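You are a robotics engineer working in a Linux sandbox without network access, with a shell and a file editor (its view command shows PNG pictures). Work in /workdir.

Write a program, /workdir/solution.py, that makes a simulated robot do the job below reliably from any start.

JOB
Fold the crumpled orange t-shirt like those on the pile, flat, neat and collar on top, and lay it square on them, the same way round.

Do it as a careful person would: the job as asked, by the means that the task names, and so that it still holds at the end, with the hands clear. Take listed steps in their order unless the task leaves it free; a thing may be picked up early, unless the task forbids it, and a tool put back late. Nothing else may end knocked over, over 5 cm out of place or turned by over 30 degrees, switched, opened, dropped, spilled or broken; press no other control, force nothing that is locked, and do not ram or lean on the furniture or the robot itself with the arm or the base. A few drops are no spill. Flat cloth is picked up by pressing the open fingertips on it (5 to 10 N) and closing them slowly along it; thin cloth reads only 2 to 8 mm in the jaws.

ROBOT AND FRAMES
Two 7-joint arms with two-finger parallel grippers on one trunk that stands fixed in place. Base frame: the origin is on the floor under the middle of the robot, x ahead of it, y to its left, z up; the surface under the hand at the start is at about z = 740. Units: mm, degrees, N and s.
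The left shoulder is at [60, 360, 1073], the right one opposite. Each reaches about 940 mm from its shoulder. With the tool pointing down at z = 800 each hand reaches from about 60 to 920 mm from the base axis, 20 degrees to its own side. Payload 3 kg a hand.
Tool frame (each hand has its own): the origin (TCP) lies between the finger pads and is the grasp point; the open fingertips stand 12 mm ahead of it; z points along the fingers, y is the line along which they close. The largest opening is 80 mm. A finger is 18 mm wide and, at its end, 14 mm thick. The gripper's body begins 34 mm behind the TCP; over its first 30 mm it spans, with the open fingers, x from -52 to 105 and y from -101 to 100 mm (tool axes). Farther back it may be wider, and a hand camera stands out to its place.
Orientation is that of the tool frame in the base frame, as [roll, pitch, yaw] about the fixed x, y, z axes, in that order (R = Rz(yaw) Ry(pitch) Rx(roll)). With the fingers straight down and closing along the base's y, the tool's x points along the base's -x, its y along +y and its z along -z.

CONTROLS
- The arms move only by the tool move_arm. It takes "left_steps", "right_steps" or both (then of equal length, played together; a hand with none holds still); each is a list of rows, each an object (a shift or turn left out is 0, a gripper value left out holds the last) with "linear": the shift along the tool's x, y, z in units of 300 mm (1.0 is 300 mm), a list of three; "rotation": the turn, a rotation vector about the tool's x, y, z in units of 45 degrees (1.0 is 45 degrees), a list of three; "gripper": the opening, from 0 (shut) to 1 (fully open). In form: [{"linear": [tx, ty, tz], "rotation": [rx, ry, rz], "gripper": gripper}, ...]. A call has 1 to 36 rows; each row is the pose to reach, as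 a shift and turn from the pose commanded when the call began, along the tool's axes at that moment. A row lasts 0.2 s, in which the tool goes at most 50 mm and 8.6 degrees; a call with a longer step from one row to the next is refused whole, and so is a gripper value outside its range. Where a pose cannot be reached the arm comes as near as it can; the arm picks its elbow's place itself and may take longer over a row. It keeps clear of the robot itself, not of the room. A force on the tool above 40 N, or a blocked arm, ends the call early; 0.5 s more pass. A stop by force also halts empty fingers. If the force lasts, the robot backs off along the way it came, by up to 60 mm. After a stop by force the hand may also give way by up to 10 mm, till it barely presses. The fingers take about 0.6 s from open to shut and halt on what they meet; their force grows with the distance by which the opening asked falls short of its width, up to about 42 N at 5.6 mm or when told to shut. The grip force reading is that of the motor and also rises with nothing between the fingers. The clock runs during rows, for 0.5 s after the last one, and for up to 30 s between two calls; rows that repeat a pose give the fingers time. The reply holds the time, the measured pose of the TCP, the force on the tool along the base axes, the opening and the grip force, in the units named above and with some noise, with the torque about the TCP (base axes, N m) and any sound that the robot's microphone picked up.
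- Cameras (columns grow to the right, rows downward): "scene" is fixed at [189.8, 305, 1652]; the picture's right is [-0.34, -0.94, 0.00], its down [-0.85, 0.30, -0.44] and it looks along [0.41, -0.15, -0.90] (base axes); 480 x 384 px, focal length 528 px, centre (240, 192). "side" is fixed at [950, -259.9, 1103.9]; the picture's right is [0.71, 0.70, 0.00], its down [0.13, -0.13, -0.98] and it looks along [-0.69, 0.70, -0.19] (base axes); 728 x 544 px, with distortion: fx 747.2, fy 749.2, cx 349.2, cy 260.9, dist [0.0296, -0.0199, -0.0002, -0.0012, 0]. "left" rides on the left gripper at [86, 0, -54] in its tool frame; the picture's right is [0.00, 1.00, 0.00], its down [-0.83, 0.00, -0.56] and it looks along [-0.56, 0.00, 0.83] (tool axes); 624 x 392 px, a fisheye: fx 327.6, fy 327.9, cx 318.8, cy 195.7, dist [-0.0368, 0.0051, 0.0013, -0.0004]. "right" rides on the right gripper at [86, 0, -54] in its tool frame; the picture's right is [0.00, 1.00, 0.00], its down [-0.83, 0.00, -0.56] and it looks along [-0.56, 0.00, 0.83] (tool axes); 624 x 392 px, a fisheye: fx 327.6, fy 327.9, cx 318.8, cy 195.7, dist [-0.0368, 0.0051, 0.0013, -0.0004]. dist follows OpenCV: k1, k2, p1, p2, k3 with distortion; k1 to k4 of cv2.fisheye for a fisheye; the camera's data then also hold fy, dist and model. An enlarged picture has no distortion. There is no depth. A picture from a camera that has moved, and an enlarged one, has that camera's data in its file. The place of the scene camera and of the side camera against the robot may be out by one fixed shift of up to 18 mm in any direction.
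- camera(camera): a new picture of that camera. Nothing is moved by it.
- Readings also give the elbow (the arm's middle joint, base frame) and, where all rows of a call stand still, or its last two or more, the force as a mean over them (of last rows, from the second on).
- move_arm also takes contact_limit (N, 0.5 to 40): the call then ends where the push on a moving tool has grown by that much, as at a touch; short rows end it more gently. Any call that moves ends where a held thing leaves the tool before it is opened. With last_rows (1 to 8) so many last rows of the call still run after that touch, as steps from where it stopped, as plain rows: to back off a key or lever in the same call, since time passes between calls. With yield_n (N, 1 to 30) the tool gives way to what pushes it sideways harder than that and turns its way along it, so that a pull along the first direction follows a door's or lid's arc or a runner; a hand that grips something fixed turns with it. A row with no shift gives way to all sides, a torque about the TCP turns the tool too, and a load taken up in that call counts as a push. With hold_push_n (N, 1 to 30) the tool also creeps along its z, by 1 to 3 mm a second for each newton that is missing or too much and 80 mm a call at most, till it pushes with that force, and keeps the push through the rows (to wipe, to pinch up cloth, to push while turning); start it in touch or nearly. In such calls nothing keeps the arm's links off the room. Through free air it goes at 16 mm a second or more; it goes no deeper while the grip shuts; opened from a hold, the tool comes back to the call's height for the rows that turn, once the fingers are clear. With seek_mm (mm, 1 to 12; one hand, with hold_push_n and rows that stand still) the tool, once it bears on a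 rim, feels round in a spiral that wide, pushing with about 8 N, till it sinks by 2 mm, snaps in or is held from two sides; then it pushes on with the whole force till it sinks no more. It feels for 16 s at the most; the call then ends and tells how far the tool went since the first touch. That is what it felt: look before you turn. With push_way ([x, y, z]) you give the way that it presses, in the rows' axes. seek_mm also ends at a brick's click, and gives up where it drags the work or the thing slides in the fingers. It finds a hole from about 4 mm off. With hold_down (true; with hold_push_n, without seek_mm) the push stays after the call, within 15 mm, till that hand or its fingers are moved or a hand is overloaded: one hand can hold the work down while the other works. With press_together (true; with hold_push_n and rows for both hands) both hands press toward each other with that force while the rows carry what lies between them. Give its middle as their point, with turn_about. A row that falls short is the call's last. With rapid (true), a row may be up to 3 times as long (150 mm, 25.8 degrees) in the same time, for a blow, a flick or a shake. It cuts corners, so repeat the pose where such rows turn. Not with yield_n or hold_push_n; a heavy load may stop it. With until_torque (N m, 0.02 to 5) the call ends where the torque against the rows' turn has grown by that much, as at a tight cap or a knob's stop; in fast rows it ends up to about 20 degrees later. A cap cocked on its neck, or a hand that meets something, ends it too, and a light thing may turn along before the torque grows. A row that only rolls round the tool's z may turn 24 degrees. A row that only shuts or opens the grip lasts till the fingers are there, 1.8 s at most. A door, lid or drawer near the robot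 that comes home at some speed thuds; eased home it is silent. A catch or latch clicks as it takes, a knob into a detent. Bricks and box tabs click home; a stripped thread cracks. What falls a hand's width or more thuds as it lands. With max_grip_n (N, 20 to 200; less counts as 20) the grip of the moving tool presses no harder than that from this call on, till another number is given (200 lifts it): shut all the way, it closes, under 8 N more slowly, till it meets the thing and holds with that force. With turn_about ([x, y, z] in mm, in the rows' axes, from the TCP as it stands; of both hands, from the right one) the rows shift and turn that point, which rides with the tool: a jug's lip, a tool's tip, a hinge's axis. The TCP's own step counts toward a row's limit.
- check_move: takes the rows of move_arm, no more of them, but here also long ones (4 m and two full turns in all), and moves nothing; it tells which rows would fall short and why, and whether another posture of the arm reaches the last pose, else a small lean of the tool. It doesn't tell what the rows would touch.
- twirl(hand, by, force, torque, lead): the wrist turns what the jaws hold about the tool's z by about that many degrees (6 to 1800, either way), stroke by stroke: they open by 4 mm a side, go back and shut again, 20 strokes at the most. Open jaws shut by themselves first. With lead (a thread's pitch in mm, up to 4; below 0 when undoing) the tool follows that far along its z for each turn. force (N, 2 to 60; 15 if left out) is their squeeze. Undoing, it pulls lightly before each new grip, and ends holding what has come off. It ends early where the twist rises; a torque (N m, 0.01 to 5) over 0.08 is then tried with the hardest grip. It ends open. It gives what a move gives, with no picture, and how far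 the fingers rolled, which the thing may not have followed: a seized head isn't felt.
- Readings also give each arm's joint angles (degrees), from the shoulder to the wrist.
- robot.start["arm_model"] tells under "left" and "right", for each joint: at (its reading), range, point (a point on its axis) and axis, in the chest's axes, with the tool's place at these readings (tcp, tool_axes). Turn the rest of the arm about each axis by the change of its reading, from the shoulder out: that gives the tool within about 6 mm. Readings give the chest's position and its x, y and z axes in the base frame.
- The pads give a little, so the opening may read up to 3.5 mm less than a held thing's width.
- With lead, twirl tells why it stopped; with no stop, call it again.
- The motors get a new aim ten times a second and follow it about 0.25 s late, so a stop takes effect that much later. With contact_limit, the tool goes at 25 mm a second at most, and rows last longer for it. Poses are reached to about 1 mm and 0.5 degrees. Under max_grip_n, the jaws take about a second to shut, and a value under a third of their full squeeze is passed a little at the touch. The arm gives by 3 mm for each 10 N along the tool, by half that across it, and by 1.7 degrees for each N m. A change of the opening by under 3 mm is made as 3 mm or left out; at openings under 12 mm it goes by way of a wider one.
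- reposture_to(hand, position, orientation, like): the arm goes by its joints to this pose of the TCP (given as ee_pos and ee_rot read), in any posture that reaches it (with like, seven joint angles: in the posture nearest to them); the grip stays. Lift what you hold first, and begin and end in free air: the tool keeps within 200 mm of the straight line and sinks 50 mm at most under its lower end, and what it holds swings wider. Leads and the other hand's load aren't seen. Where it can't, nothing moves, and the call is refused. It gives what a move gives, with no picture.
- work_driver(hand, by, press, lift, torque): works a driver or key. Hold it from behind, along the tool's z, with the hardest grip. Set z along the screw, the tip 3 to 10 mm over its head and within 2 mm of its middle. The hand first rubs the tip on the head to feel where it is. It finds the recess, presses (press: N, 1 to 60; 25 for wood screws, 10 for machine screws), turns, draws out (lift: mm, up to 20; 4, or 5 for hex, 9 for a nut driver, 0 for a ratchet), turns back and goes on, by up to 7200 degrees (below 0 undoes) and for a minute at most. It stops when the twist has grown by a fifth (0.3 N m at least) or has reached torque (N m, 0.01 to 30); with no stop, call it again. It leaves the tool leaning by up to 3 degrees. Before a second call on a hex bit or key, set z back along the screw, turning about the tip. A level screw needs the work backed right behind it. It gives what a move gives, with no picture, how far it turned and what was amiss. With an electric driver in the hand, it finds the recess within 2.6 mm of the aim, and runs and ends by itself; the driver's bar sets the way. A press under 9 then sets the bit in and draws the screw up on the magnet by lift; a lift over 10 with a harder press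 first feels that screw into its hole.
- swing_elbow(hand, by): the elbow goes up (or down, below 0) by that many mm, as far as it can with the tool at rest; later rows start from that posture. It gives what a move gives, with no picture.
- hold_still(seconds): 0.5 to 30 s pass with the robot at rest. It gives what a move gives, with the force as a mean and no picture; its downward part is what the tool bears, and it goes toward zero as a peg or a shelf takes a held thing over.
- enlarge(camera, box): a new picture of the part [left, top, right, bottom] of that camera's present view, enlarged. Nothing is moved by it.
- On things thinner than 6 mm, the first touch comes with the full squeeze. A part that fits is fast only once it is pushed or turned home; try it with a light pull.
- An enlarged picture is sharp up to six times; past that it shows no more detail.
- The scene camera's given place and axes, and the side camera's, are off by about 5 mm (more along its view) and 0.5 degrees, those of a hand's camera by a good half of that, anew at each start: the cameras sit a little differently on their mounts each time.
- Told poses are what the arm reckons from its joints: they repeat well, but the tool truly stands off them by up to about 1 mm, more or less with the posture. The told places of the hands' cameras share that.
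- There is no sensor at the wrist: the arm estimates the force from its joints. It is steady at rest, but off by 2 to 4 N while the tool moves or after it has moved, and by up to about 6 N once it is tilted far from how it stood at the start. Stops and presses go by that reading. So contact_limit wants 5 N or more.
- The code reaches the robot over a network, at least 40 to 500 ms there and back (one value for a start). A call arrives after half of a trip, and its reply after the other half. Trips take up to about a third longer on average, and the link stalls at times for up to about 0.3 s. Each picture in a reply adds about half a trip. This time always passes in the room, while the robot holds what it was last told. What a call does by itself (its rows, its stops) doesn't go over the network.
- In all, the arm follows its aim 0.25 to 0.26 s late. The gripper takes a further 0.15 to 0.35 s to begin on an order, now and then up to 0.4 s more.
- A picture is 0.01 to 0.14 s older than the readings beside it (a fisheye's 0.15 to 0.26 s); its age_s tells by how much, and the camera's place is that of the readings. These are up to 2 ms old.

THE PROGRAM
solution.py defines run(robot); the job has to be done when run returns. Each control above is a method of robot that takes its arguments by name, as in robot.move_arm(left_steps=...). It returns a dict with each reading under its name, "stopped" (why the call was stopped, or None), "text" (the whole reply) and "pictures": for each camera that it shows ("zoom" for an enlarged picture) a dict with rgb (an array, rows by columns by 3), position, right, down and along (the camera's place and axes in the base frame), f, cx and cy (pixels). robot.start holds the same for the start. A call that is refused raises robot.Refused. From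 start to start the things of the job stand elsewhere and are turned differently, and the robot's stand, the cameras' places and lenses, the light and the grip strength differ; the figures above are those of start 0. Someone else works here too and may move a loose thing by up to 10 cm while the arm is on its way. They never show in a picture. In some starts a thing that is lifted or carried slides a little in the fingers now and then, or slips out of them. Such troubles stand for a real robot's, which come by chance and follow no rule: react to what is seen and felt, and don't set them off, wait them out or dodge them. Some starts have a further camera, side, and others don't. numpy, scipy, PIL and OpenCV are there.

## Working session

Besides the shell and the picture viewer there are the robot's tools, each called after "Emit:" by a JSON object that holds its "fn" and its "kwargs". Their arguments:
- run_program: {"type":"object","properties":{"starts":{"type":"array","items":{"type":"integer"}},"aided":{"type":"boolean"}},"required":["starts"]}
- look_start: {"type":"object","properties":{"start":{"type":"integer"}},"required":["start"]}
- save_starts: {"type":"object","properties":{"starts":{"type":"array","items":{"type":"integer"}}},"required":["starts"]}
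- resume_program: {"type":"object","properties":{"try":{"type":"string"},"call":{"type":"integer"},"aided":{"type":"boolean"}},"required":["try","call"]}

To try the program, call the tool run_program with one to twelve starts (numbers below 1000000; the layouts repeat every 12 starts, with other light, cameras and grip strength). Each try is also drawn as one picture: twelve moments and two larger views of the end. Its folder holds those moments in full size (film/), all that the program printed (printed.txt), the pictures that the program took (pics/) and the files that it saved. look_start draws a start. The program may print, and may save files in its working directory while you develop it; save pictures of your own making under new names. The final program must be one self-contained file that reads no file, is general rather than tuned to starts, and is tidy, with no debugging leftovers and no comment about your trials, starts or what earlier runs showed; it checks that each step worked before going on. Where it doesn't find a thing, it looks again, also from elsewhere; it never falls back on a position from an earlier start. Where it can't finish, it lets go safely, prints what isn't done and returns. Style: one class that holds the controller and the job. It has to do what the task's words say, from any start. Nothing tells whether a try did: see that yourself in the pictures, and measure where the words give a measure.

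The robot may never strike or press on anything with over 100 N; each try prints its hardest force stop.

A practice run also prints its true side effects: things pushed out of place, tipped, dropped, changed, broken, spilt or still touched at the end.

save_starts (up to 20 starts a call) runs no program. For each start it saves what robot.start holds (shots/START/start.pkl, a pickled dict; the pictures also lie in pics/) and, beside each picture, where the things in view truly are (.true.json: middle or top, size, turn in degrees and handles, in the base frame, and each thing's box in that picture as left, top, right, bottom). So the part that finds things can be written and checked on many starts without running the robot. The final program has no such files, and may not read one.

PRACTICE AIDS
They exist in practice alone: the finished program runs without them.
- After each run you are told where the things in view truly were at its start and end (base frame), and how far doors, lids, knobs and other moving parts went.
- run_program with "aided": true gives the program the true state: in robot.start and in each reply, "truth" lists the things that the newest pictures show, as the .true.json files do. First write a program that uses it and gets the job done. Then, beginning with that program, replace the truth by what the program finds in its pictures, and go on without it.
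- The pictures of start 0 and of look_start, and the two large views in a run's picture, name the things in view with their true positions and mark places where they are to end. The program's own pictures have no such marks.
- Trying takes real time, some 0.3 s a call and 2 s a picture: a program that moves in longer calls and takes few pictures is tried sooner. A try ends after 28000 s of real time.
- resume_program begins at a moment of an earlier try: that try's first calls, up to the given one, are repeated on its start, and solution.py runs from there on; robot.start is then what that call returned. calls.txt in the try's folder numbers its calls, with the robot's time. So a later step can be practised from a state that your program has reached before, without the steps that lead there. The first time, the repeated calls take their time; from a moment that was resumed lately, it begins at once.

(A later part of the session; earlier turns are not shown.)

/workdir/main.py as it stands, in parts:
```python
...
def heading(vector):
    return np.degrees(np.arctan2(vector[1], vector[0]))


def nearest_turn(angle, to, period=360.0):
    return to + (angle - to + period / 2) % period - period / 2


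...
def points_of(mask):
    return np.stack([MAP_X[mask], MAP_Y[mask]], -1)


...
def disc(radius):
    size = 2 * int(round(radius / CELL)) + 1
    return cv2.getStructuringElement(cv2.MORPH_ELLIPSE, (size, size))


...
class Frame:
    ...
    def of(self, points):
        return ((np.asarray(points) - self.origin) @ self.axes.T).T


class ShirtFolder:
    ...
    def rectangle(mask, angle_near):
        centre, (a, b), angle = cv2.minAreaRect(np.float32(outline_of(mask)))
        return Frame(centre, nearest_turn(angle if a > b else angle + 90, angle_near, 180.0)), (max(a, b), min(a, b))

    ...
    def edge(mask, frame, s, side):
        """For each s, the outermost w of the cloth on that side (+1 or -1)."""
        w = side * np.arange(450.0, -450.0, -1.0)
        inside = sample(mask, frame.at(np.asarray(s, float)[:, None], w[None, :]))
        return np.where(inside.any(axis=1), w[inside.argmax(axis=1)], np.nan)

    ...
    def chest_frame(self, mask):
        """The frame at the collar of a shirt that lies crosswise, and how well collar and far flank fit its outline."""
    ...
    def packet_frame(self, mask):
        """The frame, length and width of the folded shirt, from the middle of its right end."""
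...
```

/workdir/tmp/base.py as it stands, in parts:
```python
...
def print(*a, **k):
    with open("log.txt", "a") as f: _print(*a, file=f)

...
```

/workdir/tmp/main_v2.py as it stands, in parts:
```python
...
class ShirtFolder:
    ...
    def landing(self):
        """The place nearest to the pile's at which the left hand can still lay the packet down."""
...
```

View /workdir/tmp/c.png

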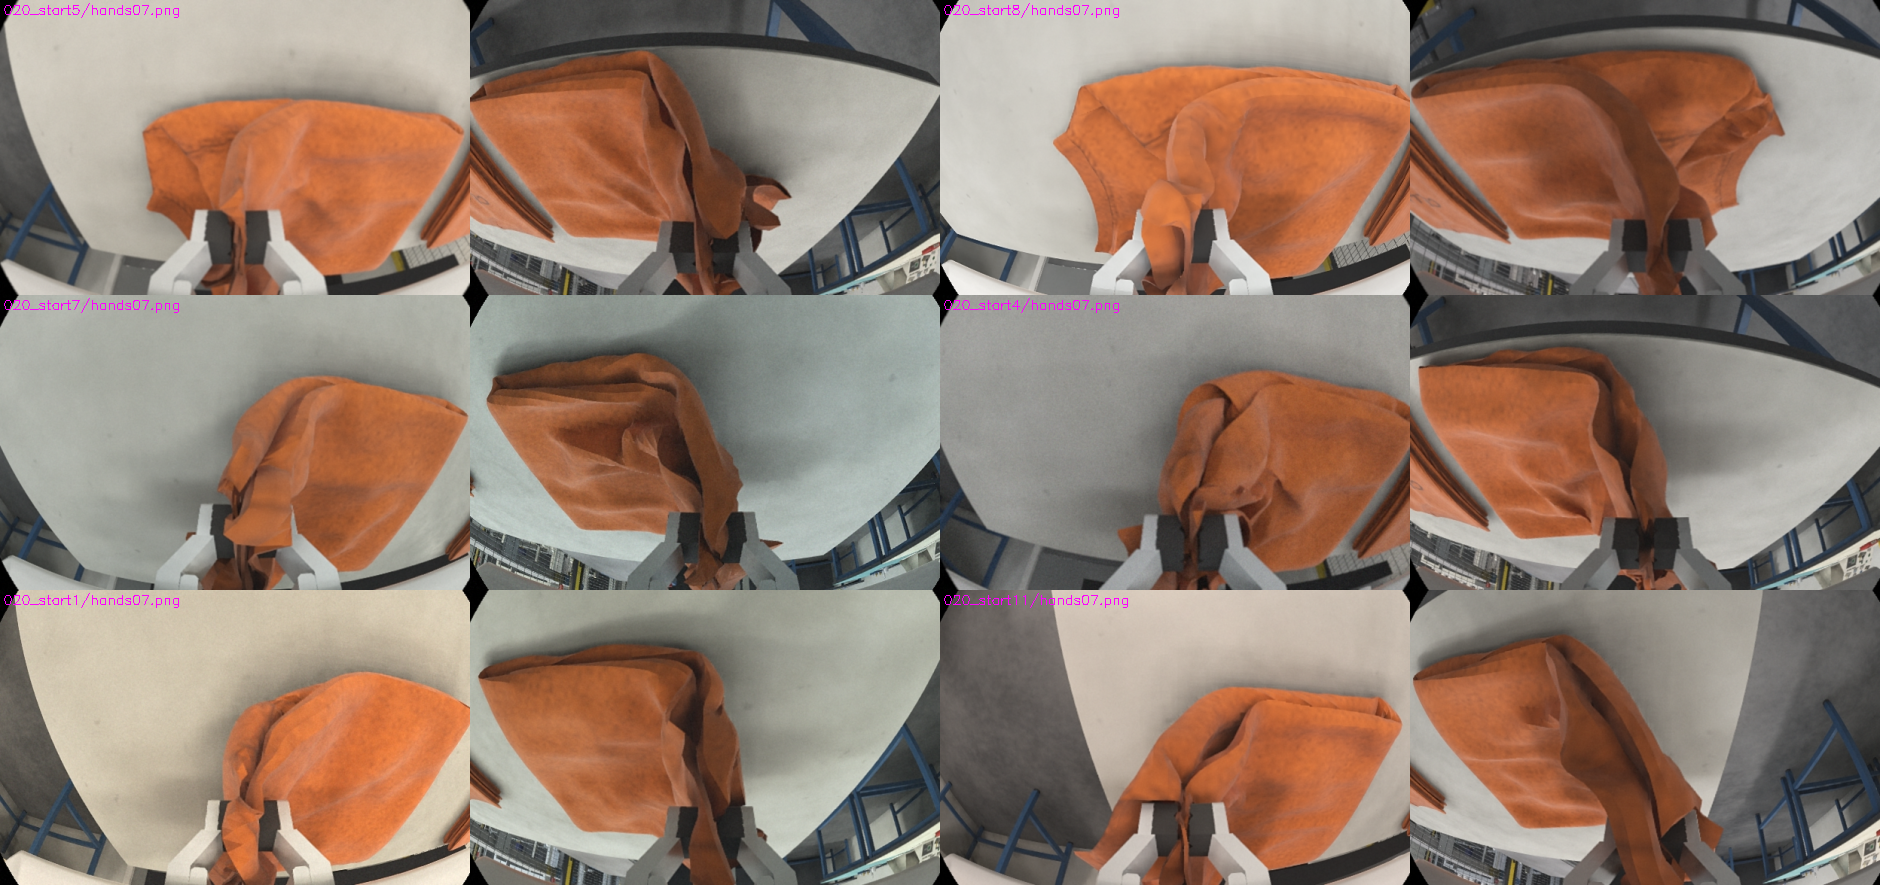

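```bash
cd /workdir && cp main.py tmp/main_v5.py
cat > tmp/t_print.py <<'EOF'
import sys,glob,cv2,numpy as np,os
sys.path.insert(0,'.')
from main import *
np.set_printoptions(precision=0,suppress=True,legacy="1.25",linewidth=200)
f=ShirtFolder.__new__(ShirtFolder)
tiles=[]
for s in range(12):
    out=[]
    for k in (2,3,4,5,7,8,9):
        p=f'runs/020_start{s}/map{k:02d}.png'
        if not os.path.exists(p): continue
        a=cv2.imread(p,-1); m=a[...,3]==255; col=a[...,2::-1].astype(np.float32)
        inner=cv2.erode(m.astype(np.uint8),disc(14))>0
        red=(col[...,0]-col[...,2])/(col.sum(axis=2)+20)
        ink=inner&(red<0.6*np.median(red[inner]))&(col[...,0]<0.75*np.median(col[...,0][inner]))
        g=cv2.dilate(ink.astype(np.uint8),disc(16))
        n,lab=cv2.connectedComponents(g)
        if n>1:
            best=np.argmax(np.bincount(lab[ink])); pts=points_of(ink&(lab==best))
            c,(A,B),ang=cv2.minAreaRect(np.float32(pts))
            w,v=np.linalg.eigh(np.cov(pts.T)) if len(pts)>2 else (0,np.eye(2))
            out.append(f"{k}: n{len(pts)}/{ink.sum()}"+(f" c{np.array(c)} m{pts.mean(0)} {max(A,B):.0f}x{min(A,B):.0f} a{nearest_turn(ang,0,90):.1f} p{nearest_turn(heading(v[:,0]),0,180):.1f}" if k>7 else ""))
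        else: out.append(f"{k}: -")
    print(s,' | '.join(out))
for s in range(12):
    a=cv2.imread(f'runs/020_start{s}/map05.png',-1); m=a[...,3]==255
    fr,L,W=f.packet_frame(m)
    ch,cf,ff=f.chest_frame(m)
    print(s,'L',L,'collar',round(cf,2),'ang',ch.angle-fr.angle//1,'w',fr.of(ch.origin)[1].round(),'near',f.edge(m,fr,L-np.array([45,60,90,150,250,340,500,630.]),1),'far',f.edge(m,fr,L-np.array([45,60,90,150,250,340,500,630.]),-1))
for s in range(12):
    o=[]
    for k in (1,3,4,5,7):
        p=f'runs/020_start{s}/map{k:02d}.png'
        if not os.path.exists(p): continue
        m=cv2.imread(p,-1)[...,3]==255; fr,(a,b)=f.rectangle(m,90); o.append(f"{k}: {a:.0f}x{b:.0f} @{fr.angle:.0f} A{m.sum()*4/1000:.0f} f{m.sum()*4/a/b:.2f}")
    print(s,' | '.join(o))
EOF
python tmp/t_print.py
```

```text
0 2: - | 3: - | 4: - | 5: - | 7: -
1 2: - | 3: - | 4: - | 5: - | 7: - | 8: n3/3 c[ 420. -328.] m[ 420. -328.] 4x0 a0.0 p-90.0 | 9: n2/2 c[ 517. -322.] m[ 517. -322.] 2x0 a0.0 p0.0
2 2: - | 3: - | 4: - | 5: - | 7: - | 8: - | 9: -
3 2: - | 3: - | 4: - | 5: - | 7: - | 8: n3/3 c[ 532. -177.] m[ 531. -177.] 3x1 a-45.0 p-45.0
4 2: - | 3: - | 4: - | 5: - | 7: - | 8: - | 9: -
5 2: - | 3: - | 4: - | 5: - | 7: - | 8: - | 9: -
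6 2: - | 3: - | 4: - | 5: - | 7: - | 8: n2/2 c[ 516. -179.] m[ 516. -179.] 2x0 a0.0 p0.0 | 9: -
7 2: - | 3: - | 4: - | 5: - | 7: - | 8: n19/19 c[ 389. -337.] m[ 389. -330.] 55x10 a-12.1 p-9.3 | 9: n18/18 c[ 481. -330.] m[ 482. -328.] 57x10 a-4.1 p-5.6
8 2: - | 3: - | 4: - | 5: - | 7: - | 8: - | 9: -
9 2: - | 3: - | 4: - | 5: - | 7: - | 8: n12/12 c[ 379. -331.] m[ 376. -336.] 31x9 a-19.7 p-16.3 | 9: n17/17 c[ 460. -331.] m[ 458. -336.] 33x10 a-17.1 p-16.2
10 2: - | 3: - | 4: - | 5: -
11 2: - | 3: - | 4: - | 5: - | 7: - | 8: n4/4 c[ 434. -318.] m[ 434. -318.] 4x2 a26.6 p-71.6
0 L 664.0 collar 0.86 ang 0.0 w 22.0 near [133. 135. 138. 140. 140. 139. 135. 131.] far [-138. -148. -147. -145. -137. -136. -134. -138.]
1 L 673.0 collar 0.8 ang -3.0 w 29.0 near [134. 134. 134. 134. 136. 138. 141. 141.] far [-117. -131. -137. -133. -135. -139. -142. -138.]
2 L 674.0 collar 0.87 ang 5.0 w 10.0 near [137. 141. 144. 144. 138. 137. 134. 126.] far [-134. -139. -144. -148. -135. -134. -135. -125.]
3 L 671.0 collar 0.83 ang -1.5 w -4.0 near [138. 140. 140. 141. 139. 139. 139. 137.] far [-109. -117. -129. -138. -140. -142. -138. -134.]
4 L 676.0 collar 0.84 ang -5.0 w -13.0 near [132. 132. 135. 140. 146. 149. 147. 142.] far [-136. -141. -142. -148. -144. -144. -146. -147.]
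5 L 673.0 collar 0.87 ang -3.5 w -14.0 near [119. 119. 122. 129. 128. 132. 128. 125.] far [-145. -158. -153. -137. -125. -121. -128. -135.]
6 L 661.0 collar 0.79 ang -5.0 w -15.0 near [132. 134. 138. 137. 141. 145. 143. 135.] far [-115. -119. -129. -140. -142. -142. -142. -134.]
7 L 681.0 collar 0.92 ang -3.0 w -10.0 near [137. 139. 139. 138. 135. 134. 132. 132.] far [-146. -148. -146. -141. -134. -135. -133. -131.]
8 L 670.0 collar 0.79 ang -2.0 w 3.0 near [127. 134. 134. 135. 138. 138. 140. 136.] far [-118. -125. -129. -134. -137. -139. -139. -137.]
9 L 674.0 collar 0.85 ang -2.0 w -6.0 near [142. 144. 144. 143. 145. 145. 142. 135.] far [-141. -141. -143. -146. -144. -144. -143. -134.]
10 L 666.0 collar 0.42 ang 5.5 w 133.0 near [129. 131. 134. 138. 139. 143. 137. 132.] far [-110. -124. -151. -143. -132. -140. -142. -131.]
11 L 676.0 collar 0.85 ang 1.5 w 10.0 near [139. 137. 139. 140. 138. 139. 137. 134.] far [-144. -144. -144. -139. -137. -138. -138. -135.]
0 1: 437x333 @102 A90 f0.62 | 3: 632x522 @93 A255 f0.77 | 4: 672x444 @90 A237 f0.79 | 5: 674x286 @90 A179 f0.93 | 7: 338x291 @89 A89 f0.90
1 1: 443x337 @105 A90 f0.60 | 3: 645x548 @89 A271 f0.77 | 4: 688x416 @89 A236 f0.82 | 5: 681x284 @91 A182 f0.94 | 7: 342x298 @89 A94 f0.93
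2 1: 440x344 @91 A94 f0.62 | 3: 713x518 @96 A279 f0.75 | 4: 684x492 @90 A269 f0.80 | 5: 681x292 @90 A178 f0.89 | 7: 351x301 @94 A97 f0.92
3 1: 433x345 @103 A91 f0.61 | 3: 695x476 @89 A250 f0.76 | 4: 688x476 @89 A259 f0.79 | 5: 678x282 @90 A182 f0.95 | 7: 345x298 @88 A91 f0.89
4 1: 444x350 @99 A94 f0.61 | 3: 713x492 @93 A266 f0.76 | 4: 677x487 @89 A265 f0.80 | 5: 680x297 @92 A191 f0.94 | 7: 351x305 @91 A97 f0.91
5 1: 436x352 @93 A94 f0.61 | 3: 666x474 @89 A250 f0.79 | 4: 684x482 @91 A257 f0.78 | 5: 680x282 @90 A171 f0.89 | 7: 349x280 @91 A90 f0.92
6 1: 437x341 @95 A89 f0.59 | 3: 686x476 @90 A252 f0.77 | 4: 658x490 @83 A254 f0.79 | 5: 676x289 @91 A181 f0.93 | 7: 348x308 @84 A93 f0.87
7 1: 440x334 @119 A92 f0.63 | 3: 706x517 @97 A269 f0.74 | 4: 693x502 @88 A263 f0.76 | 5: 686x288 @89 A181 f0.92 | 7: 356x290 @90 A95 f0.92
8 1: 435x349 @102 A94 f0.62 | 3: 687x450 @92 A231 f0.75 | 4: 677x455 @88 A246 f0.80 | 5: 682x279 @89 A179 f0.94 | 7: 344x293 @87 A90 f0.90
9 1: 439x339 @116 A94 f0.63 | 3: 684x510 @94 A262 f0.75 | 4: 690x498 @89 A265 f0.77 | 5: 682x290 @90 A188 f0.95 | 7: 352x306 @92 A99 f0.92
10 1: 437x336 @103 A92 f0.62 | 3: 692x449 @93 A240 f0.77 | 4: 663x458 @86 A242 f0.80 | 5: 669x289 @89 A178 f0.92
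11 1: 435x342 @97 A93 f0.63 | 3: 662x539 @94 A268 f0.75 | 4: 683x485 @89 A259 f0.78 | 5: 680x282 @90 A184 f0.96 | 7: 351x289 @85 A95 f0.93
```

```bash
cd /workdir && cat > tmp/t_print.py <<'EOF'
import sys,glob,cv2,numpy as np,os
sys.path.insert(0,'.')
from main import *
np.set_printoptions(precision=0,suppress=True,legacy="1.25",linewidth=200)
tiles=[]
def find(col,m):
    inner=cv2.erode(m.astype(np.uint8),disc(14))>0
    red=cv2.GaussianBlur(col[...,0],(0,0),0.8)
    dark=1-red/np.maximum(cv2.morphologyEx(red,cv2.MORPH_CLOSE,disc(14)),1)
    tint=cv2.GaussianBlur((col[...,0]-col[...,2])/(col.sum(axis=2)+20),(0,0),1.2)
    pale=1-tint/np.maximum(cv2.morphologyEx(tint,cv2.MORPH_CLOSE,disc(20)),0.01)
    return inner*dark,inner*pale
for s,k in [(0,3),(1,3),(3,3),(5,3),(2,5),(6,5),(1,8),(2,8),(2,9),(4,8),(6,8),(6,9),(7,9),(9,8),(11,8),(4,2)]:
    a=cv2.imread(f'runs/020_start{s}/map{k:02d}.png',-1); m=a[...,3]==255; col=a[...,2::-1].astype(np.float32)
    d,p=find(col,m); r,c=np.nonzero(m); r0=int(r.mean())-110; c0=c.min()-5
    ink=(d>0.22)&(p>0.13)
    t=np.vstack([np.clip(x[r0:r0+220,c0:c0+200]*g,0,255) for x,g in ((d,500),(p,800),(ink,255))]).astype(np.uint8)
    tiles.append(t)
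cv2.imwrite('tmp/c.png',np.vstack([np.hstack(tiles[:8]),np.hstack(tiles[8:])]))
EOF
python tmp/t_print.py
```

```text
(no output)
```

View /workdir/tmp/c.png

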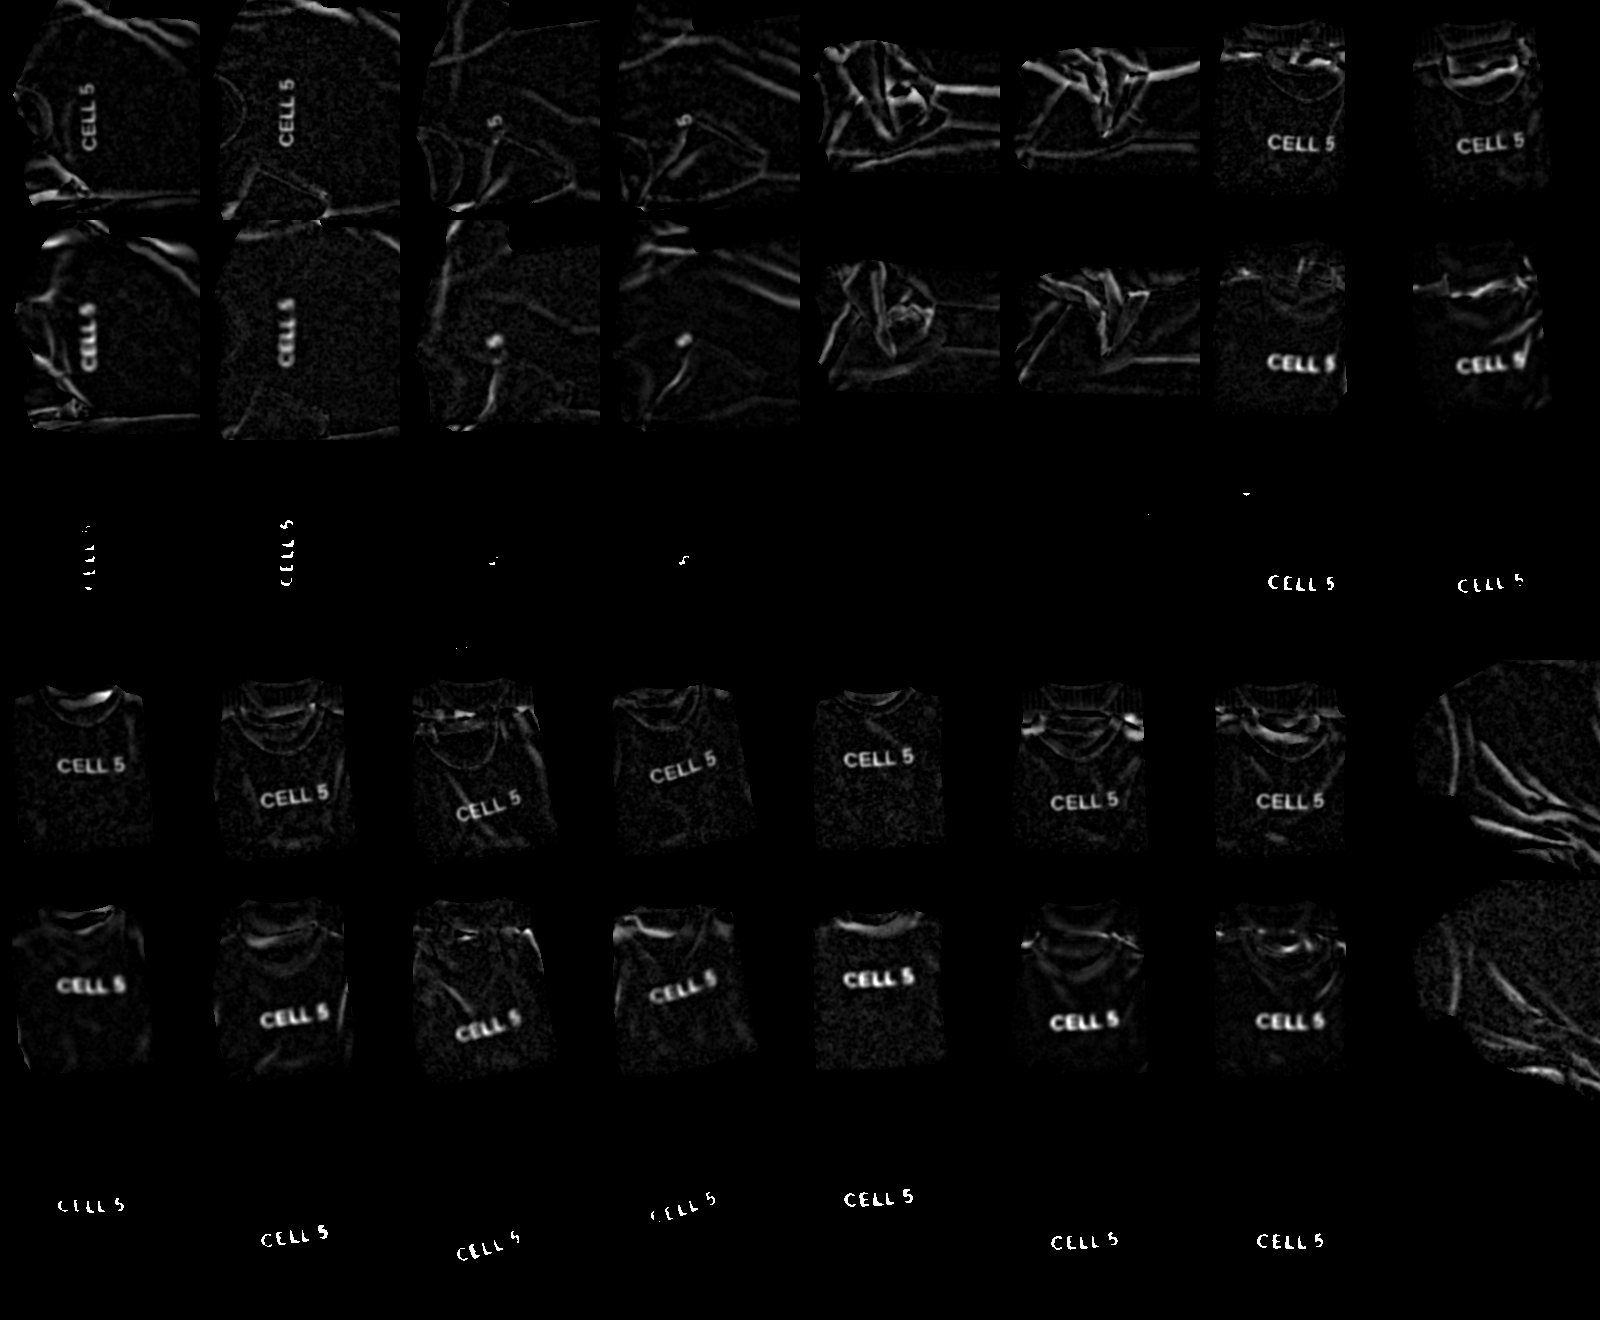

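```bash
cd /workdir && cat > tmp/t_print.py <<'EOF'
import sys,glob,cv2,numpy as np,os,time
sys.path.insert(0,'.')
from main import *
np.set_printoptions(precision=0,suppress=True,legacy="1.25",linewidth=200)
def find(colour,mask):
    def dip(grid, blur, radius):
        grid = cv2.GaussianBlur(grid, (0, 0), blur)
        return 1 - grid / np.maximum(cv2.morphologyEx(grid, cv2.MORPH_CLOSE, disc(radius)), 0.01)
    ink = np.minimum(dip(colour[..., 0], 0.8, 14), dip((colour[..., 0] - colour[..., 2]) / (colour.sum(axis=2) + 20), 1.2, 20))
    ink = (ink > 0.135) & (cv2.erode(mask.astype(np.uint8), disc(14)) > 0)
    labels = cv2.connectedComponents(cv2.dilate(ink.astype(np.uint8), disc(14)))[1]
    o=[]
    for l in np.unique(labels[ink]):
        pts=points_of(ink&(labels==l))
        if len(pts)<60: continue
        c,(a,b),ang=cv2.minAreaRect(np.float32(pts))
        o.append(f"n{len(pts)} {np.array(c)} {max(a,b):.0f}x{min(a,b):.0f} a{nearest_turn(ang,0,90):.1f}")
    return o
for s in range(12):
    out=[]
    for k in (2,3,4,5,7,8,9):
        p=f'runs/020_start{s}/map{k:02d}.png'
        if not os.path.exists(p): continue
        a=cv2.imread(p,-1); m=a[...,3]==255; col=a[...,2::-1].astype(np.float32)
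        o=find(col,m)
        if o: out.append(f"{k}: {o}")
    print(s,*out)
EOF
python tmp/t_print.py
```

```text
0 3: ['n316 [473. 677.] 130x27 a1.4']
1 3: ['n297 [547. 334.] 130x28 a0.0'] 8: ['n423 [ 428. -334.] 132x31 a-1.0'] 9: ['n369 [ 526. -326.] 128x32 a0.0']
2 3: ['n146 [514. 376.] 56x28 a15.5'] 8: ['n376 [ 430. -324.] 133x29 a7.9'] 9: ['n344 [ 519. -322.] 132x29 a2.7']
3 3: ['n78 [583. 434.] 27x15 a33.7'] 8: ['n326 [ 539. -182.] 133x29 a13.1']
4 3: ['n80 [587. 413.] 28x15 a33.7'] 8: ['n419 [ 544. -180.] 134x30 a9.2'] 9: ['n427 [ 637. -171.] 138x31 a3.2']
5 3: ['n66 [584. 385.] 25x12 a39.8'] 8: ['n137 [ 464. -129.] 129x46 a-25.0']
6 8: ['n353 [ 527. -184.] 130x31 a18.8'] 9: ['n299 [ 616. -171.] 133x30 a20.3']
7 3: ['n128 [514. 403.] 56x26 a0.0'] 8: ['n496 [ 394. -345.] 138x30 a5.1'] 9: ['n504 [ 486. -337.] 138x32 a5.0']
8 3: ['n79 [573. 539.] 25x13 a-45.0']
9 3: ['n76 [534. 390.] 25x14 a-45.0'] 8: ['n453 [ 382. -348.] 133x32 a4.2'] 9: ['n472 [ 463. -348.] 136x32 a5.1']
10 3: ['n83 [415. 698.] 27x14 a-45.0']
11 3: ['n203 [523. 237.] 78x26 a11.9'] 8: ['n429 [ 441. -323.] 134x31 a1.0']
```

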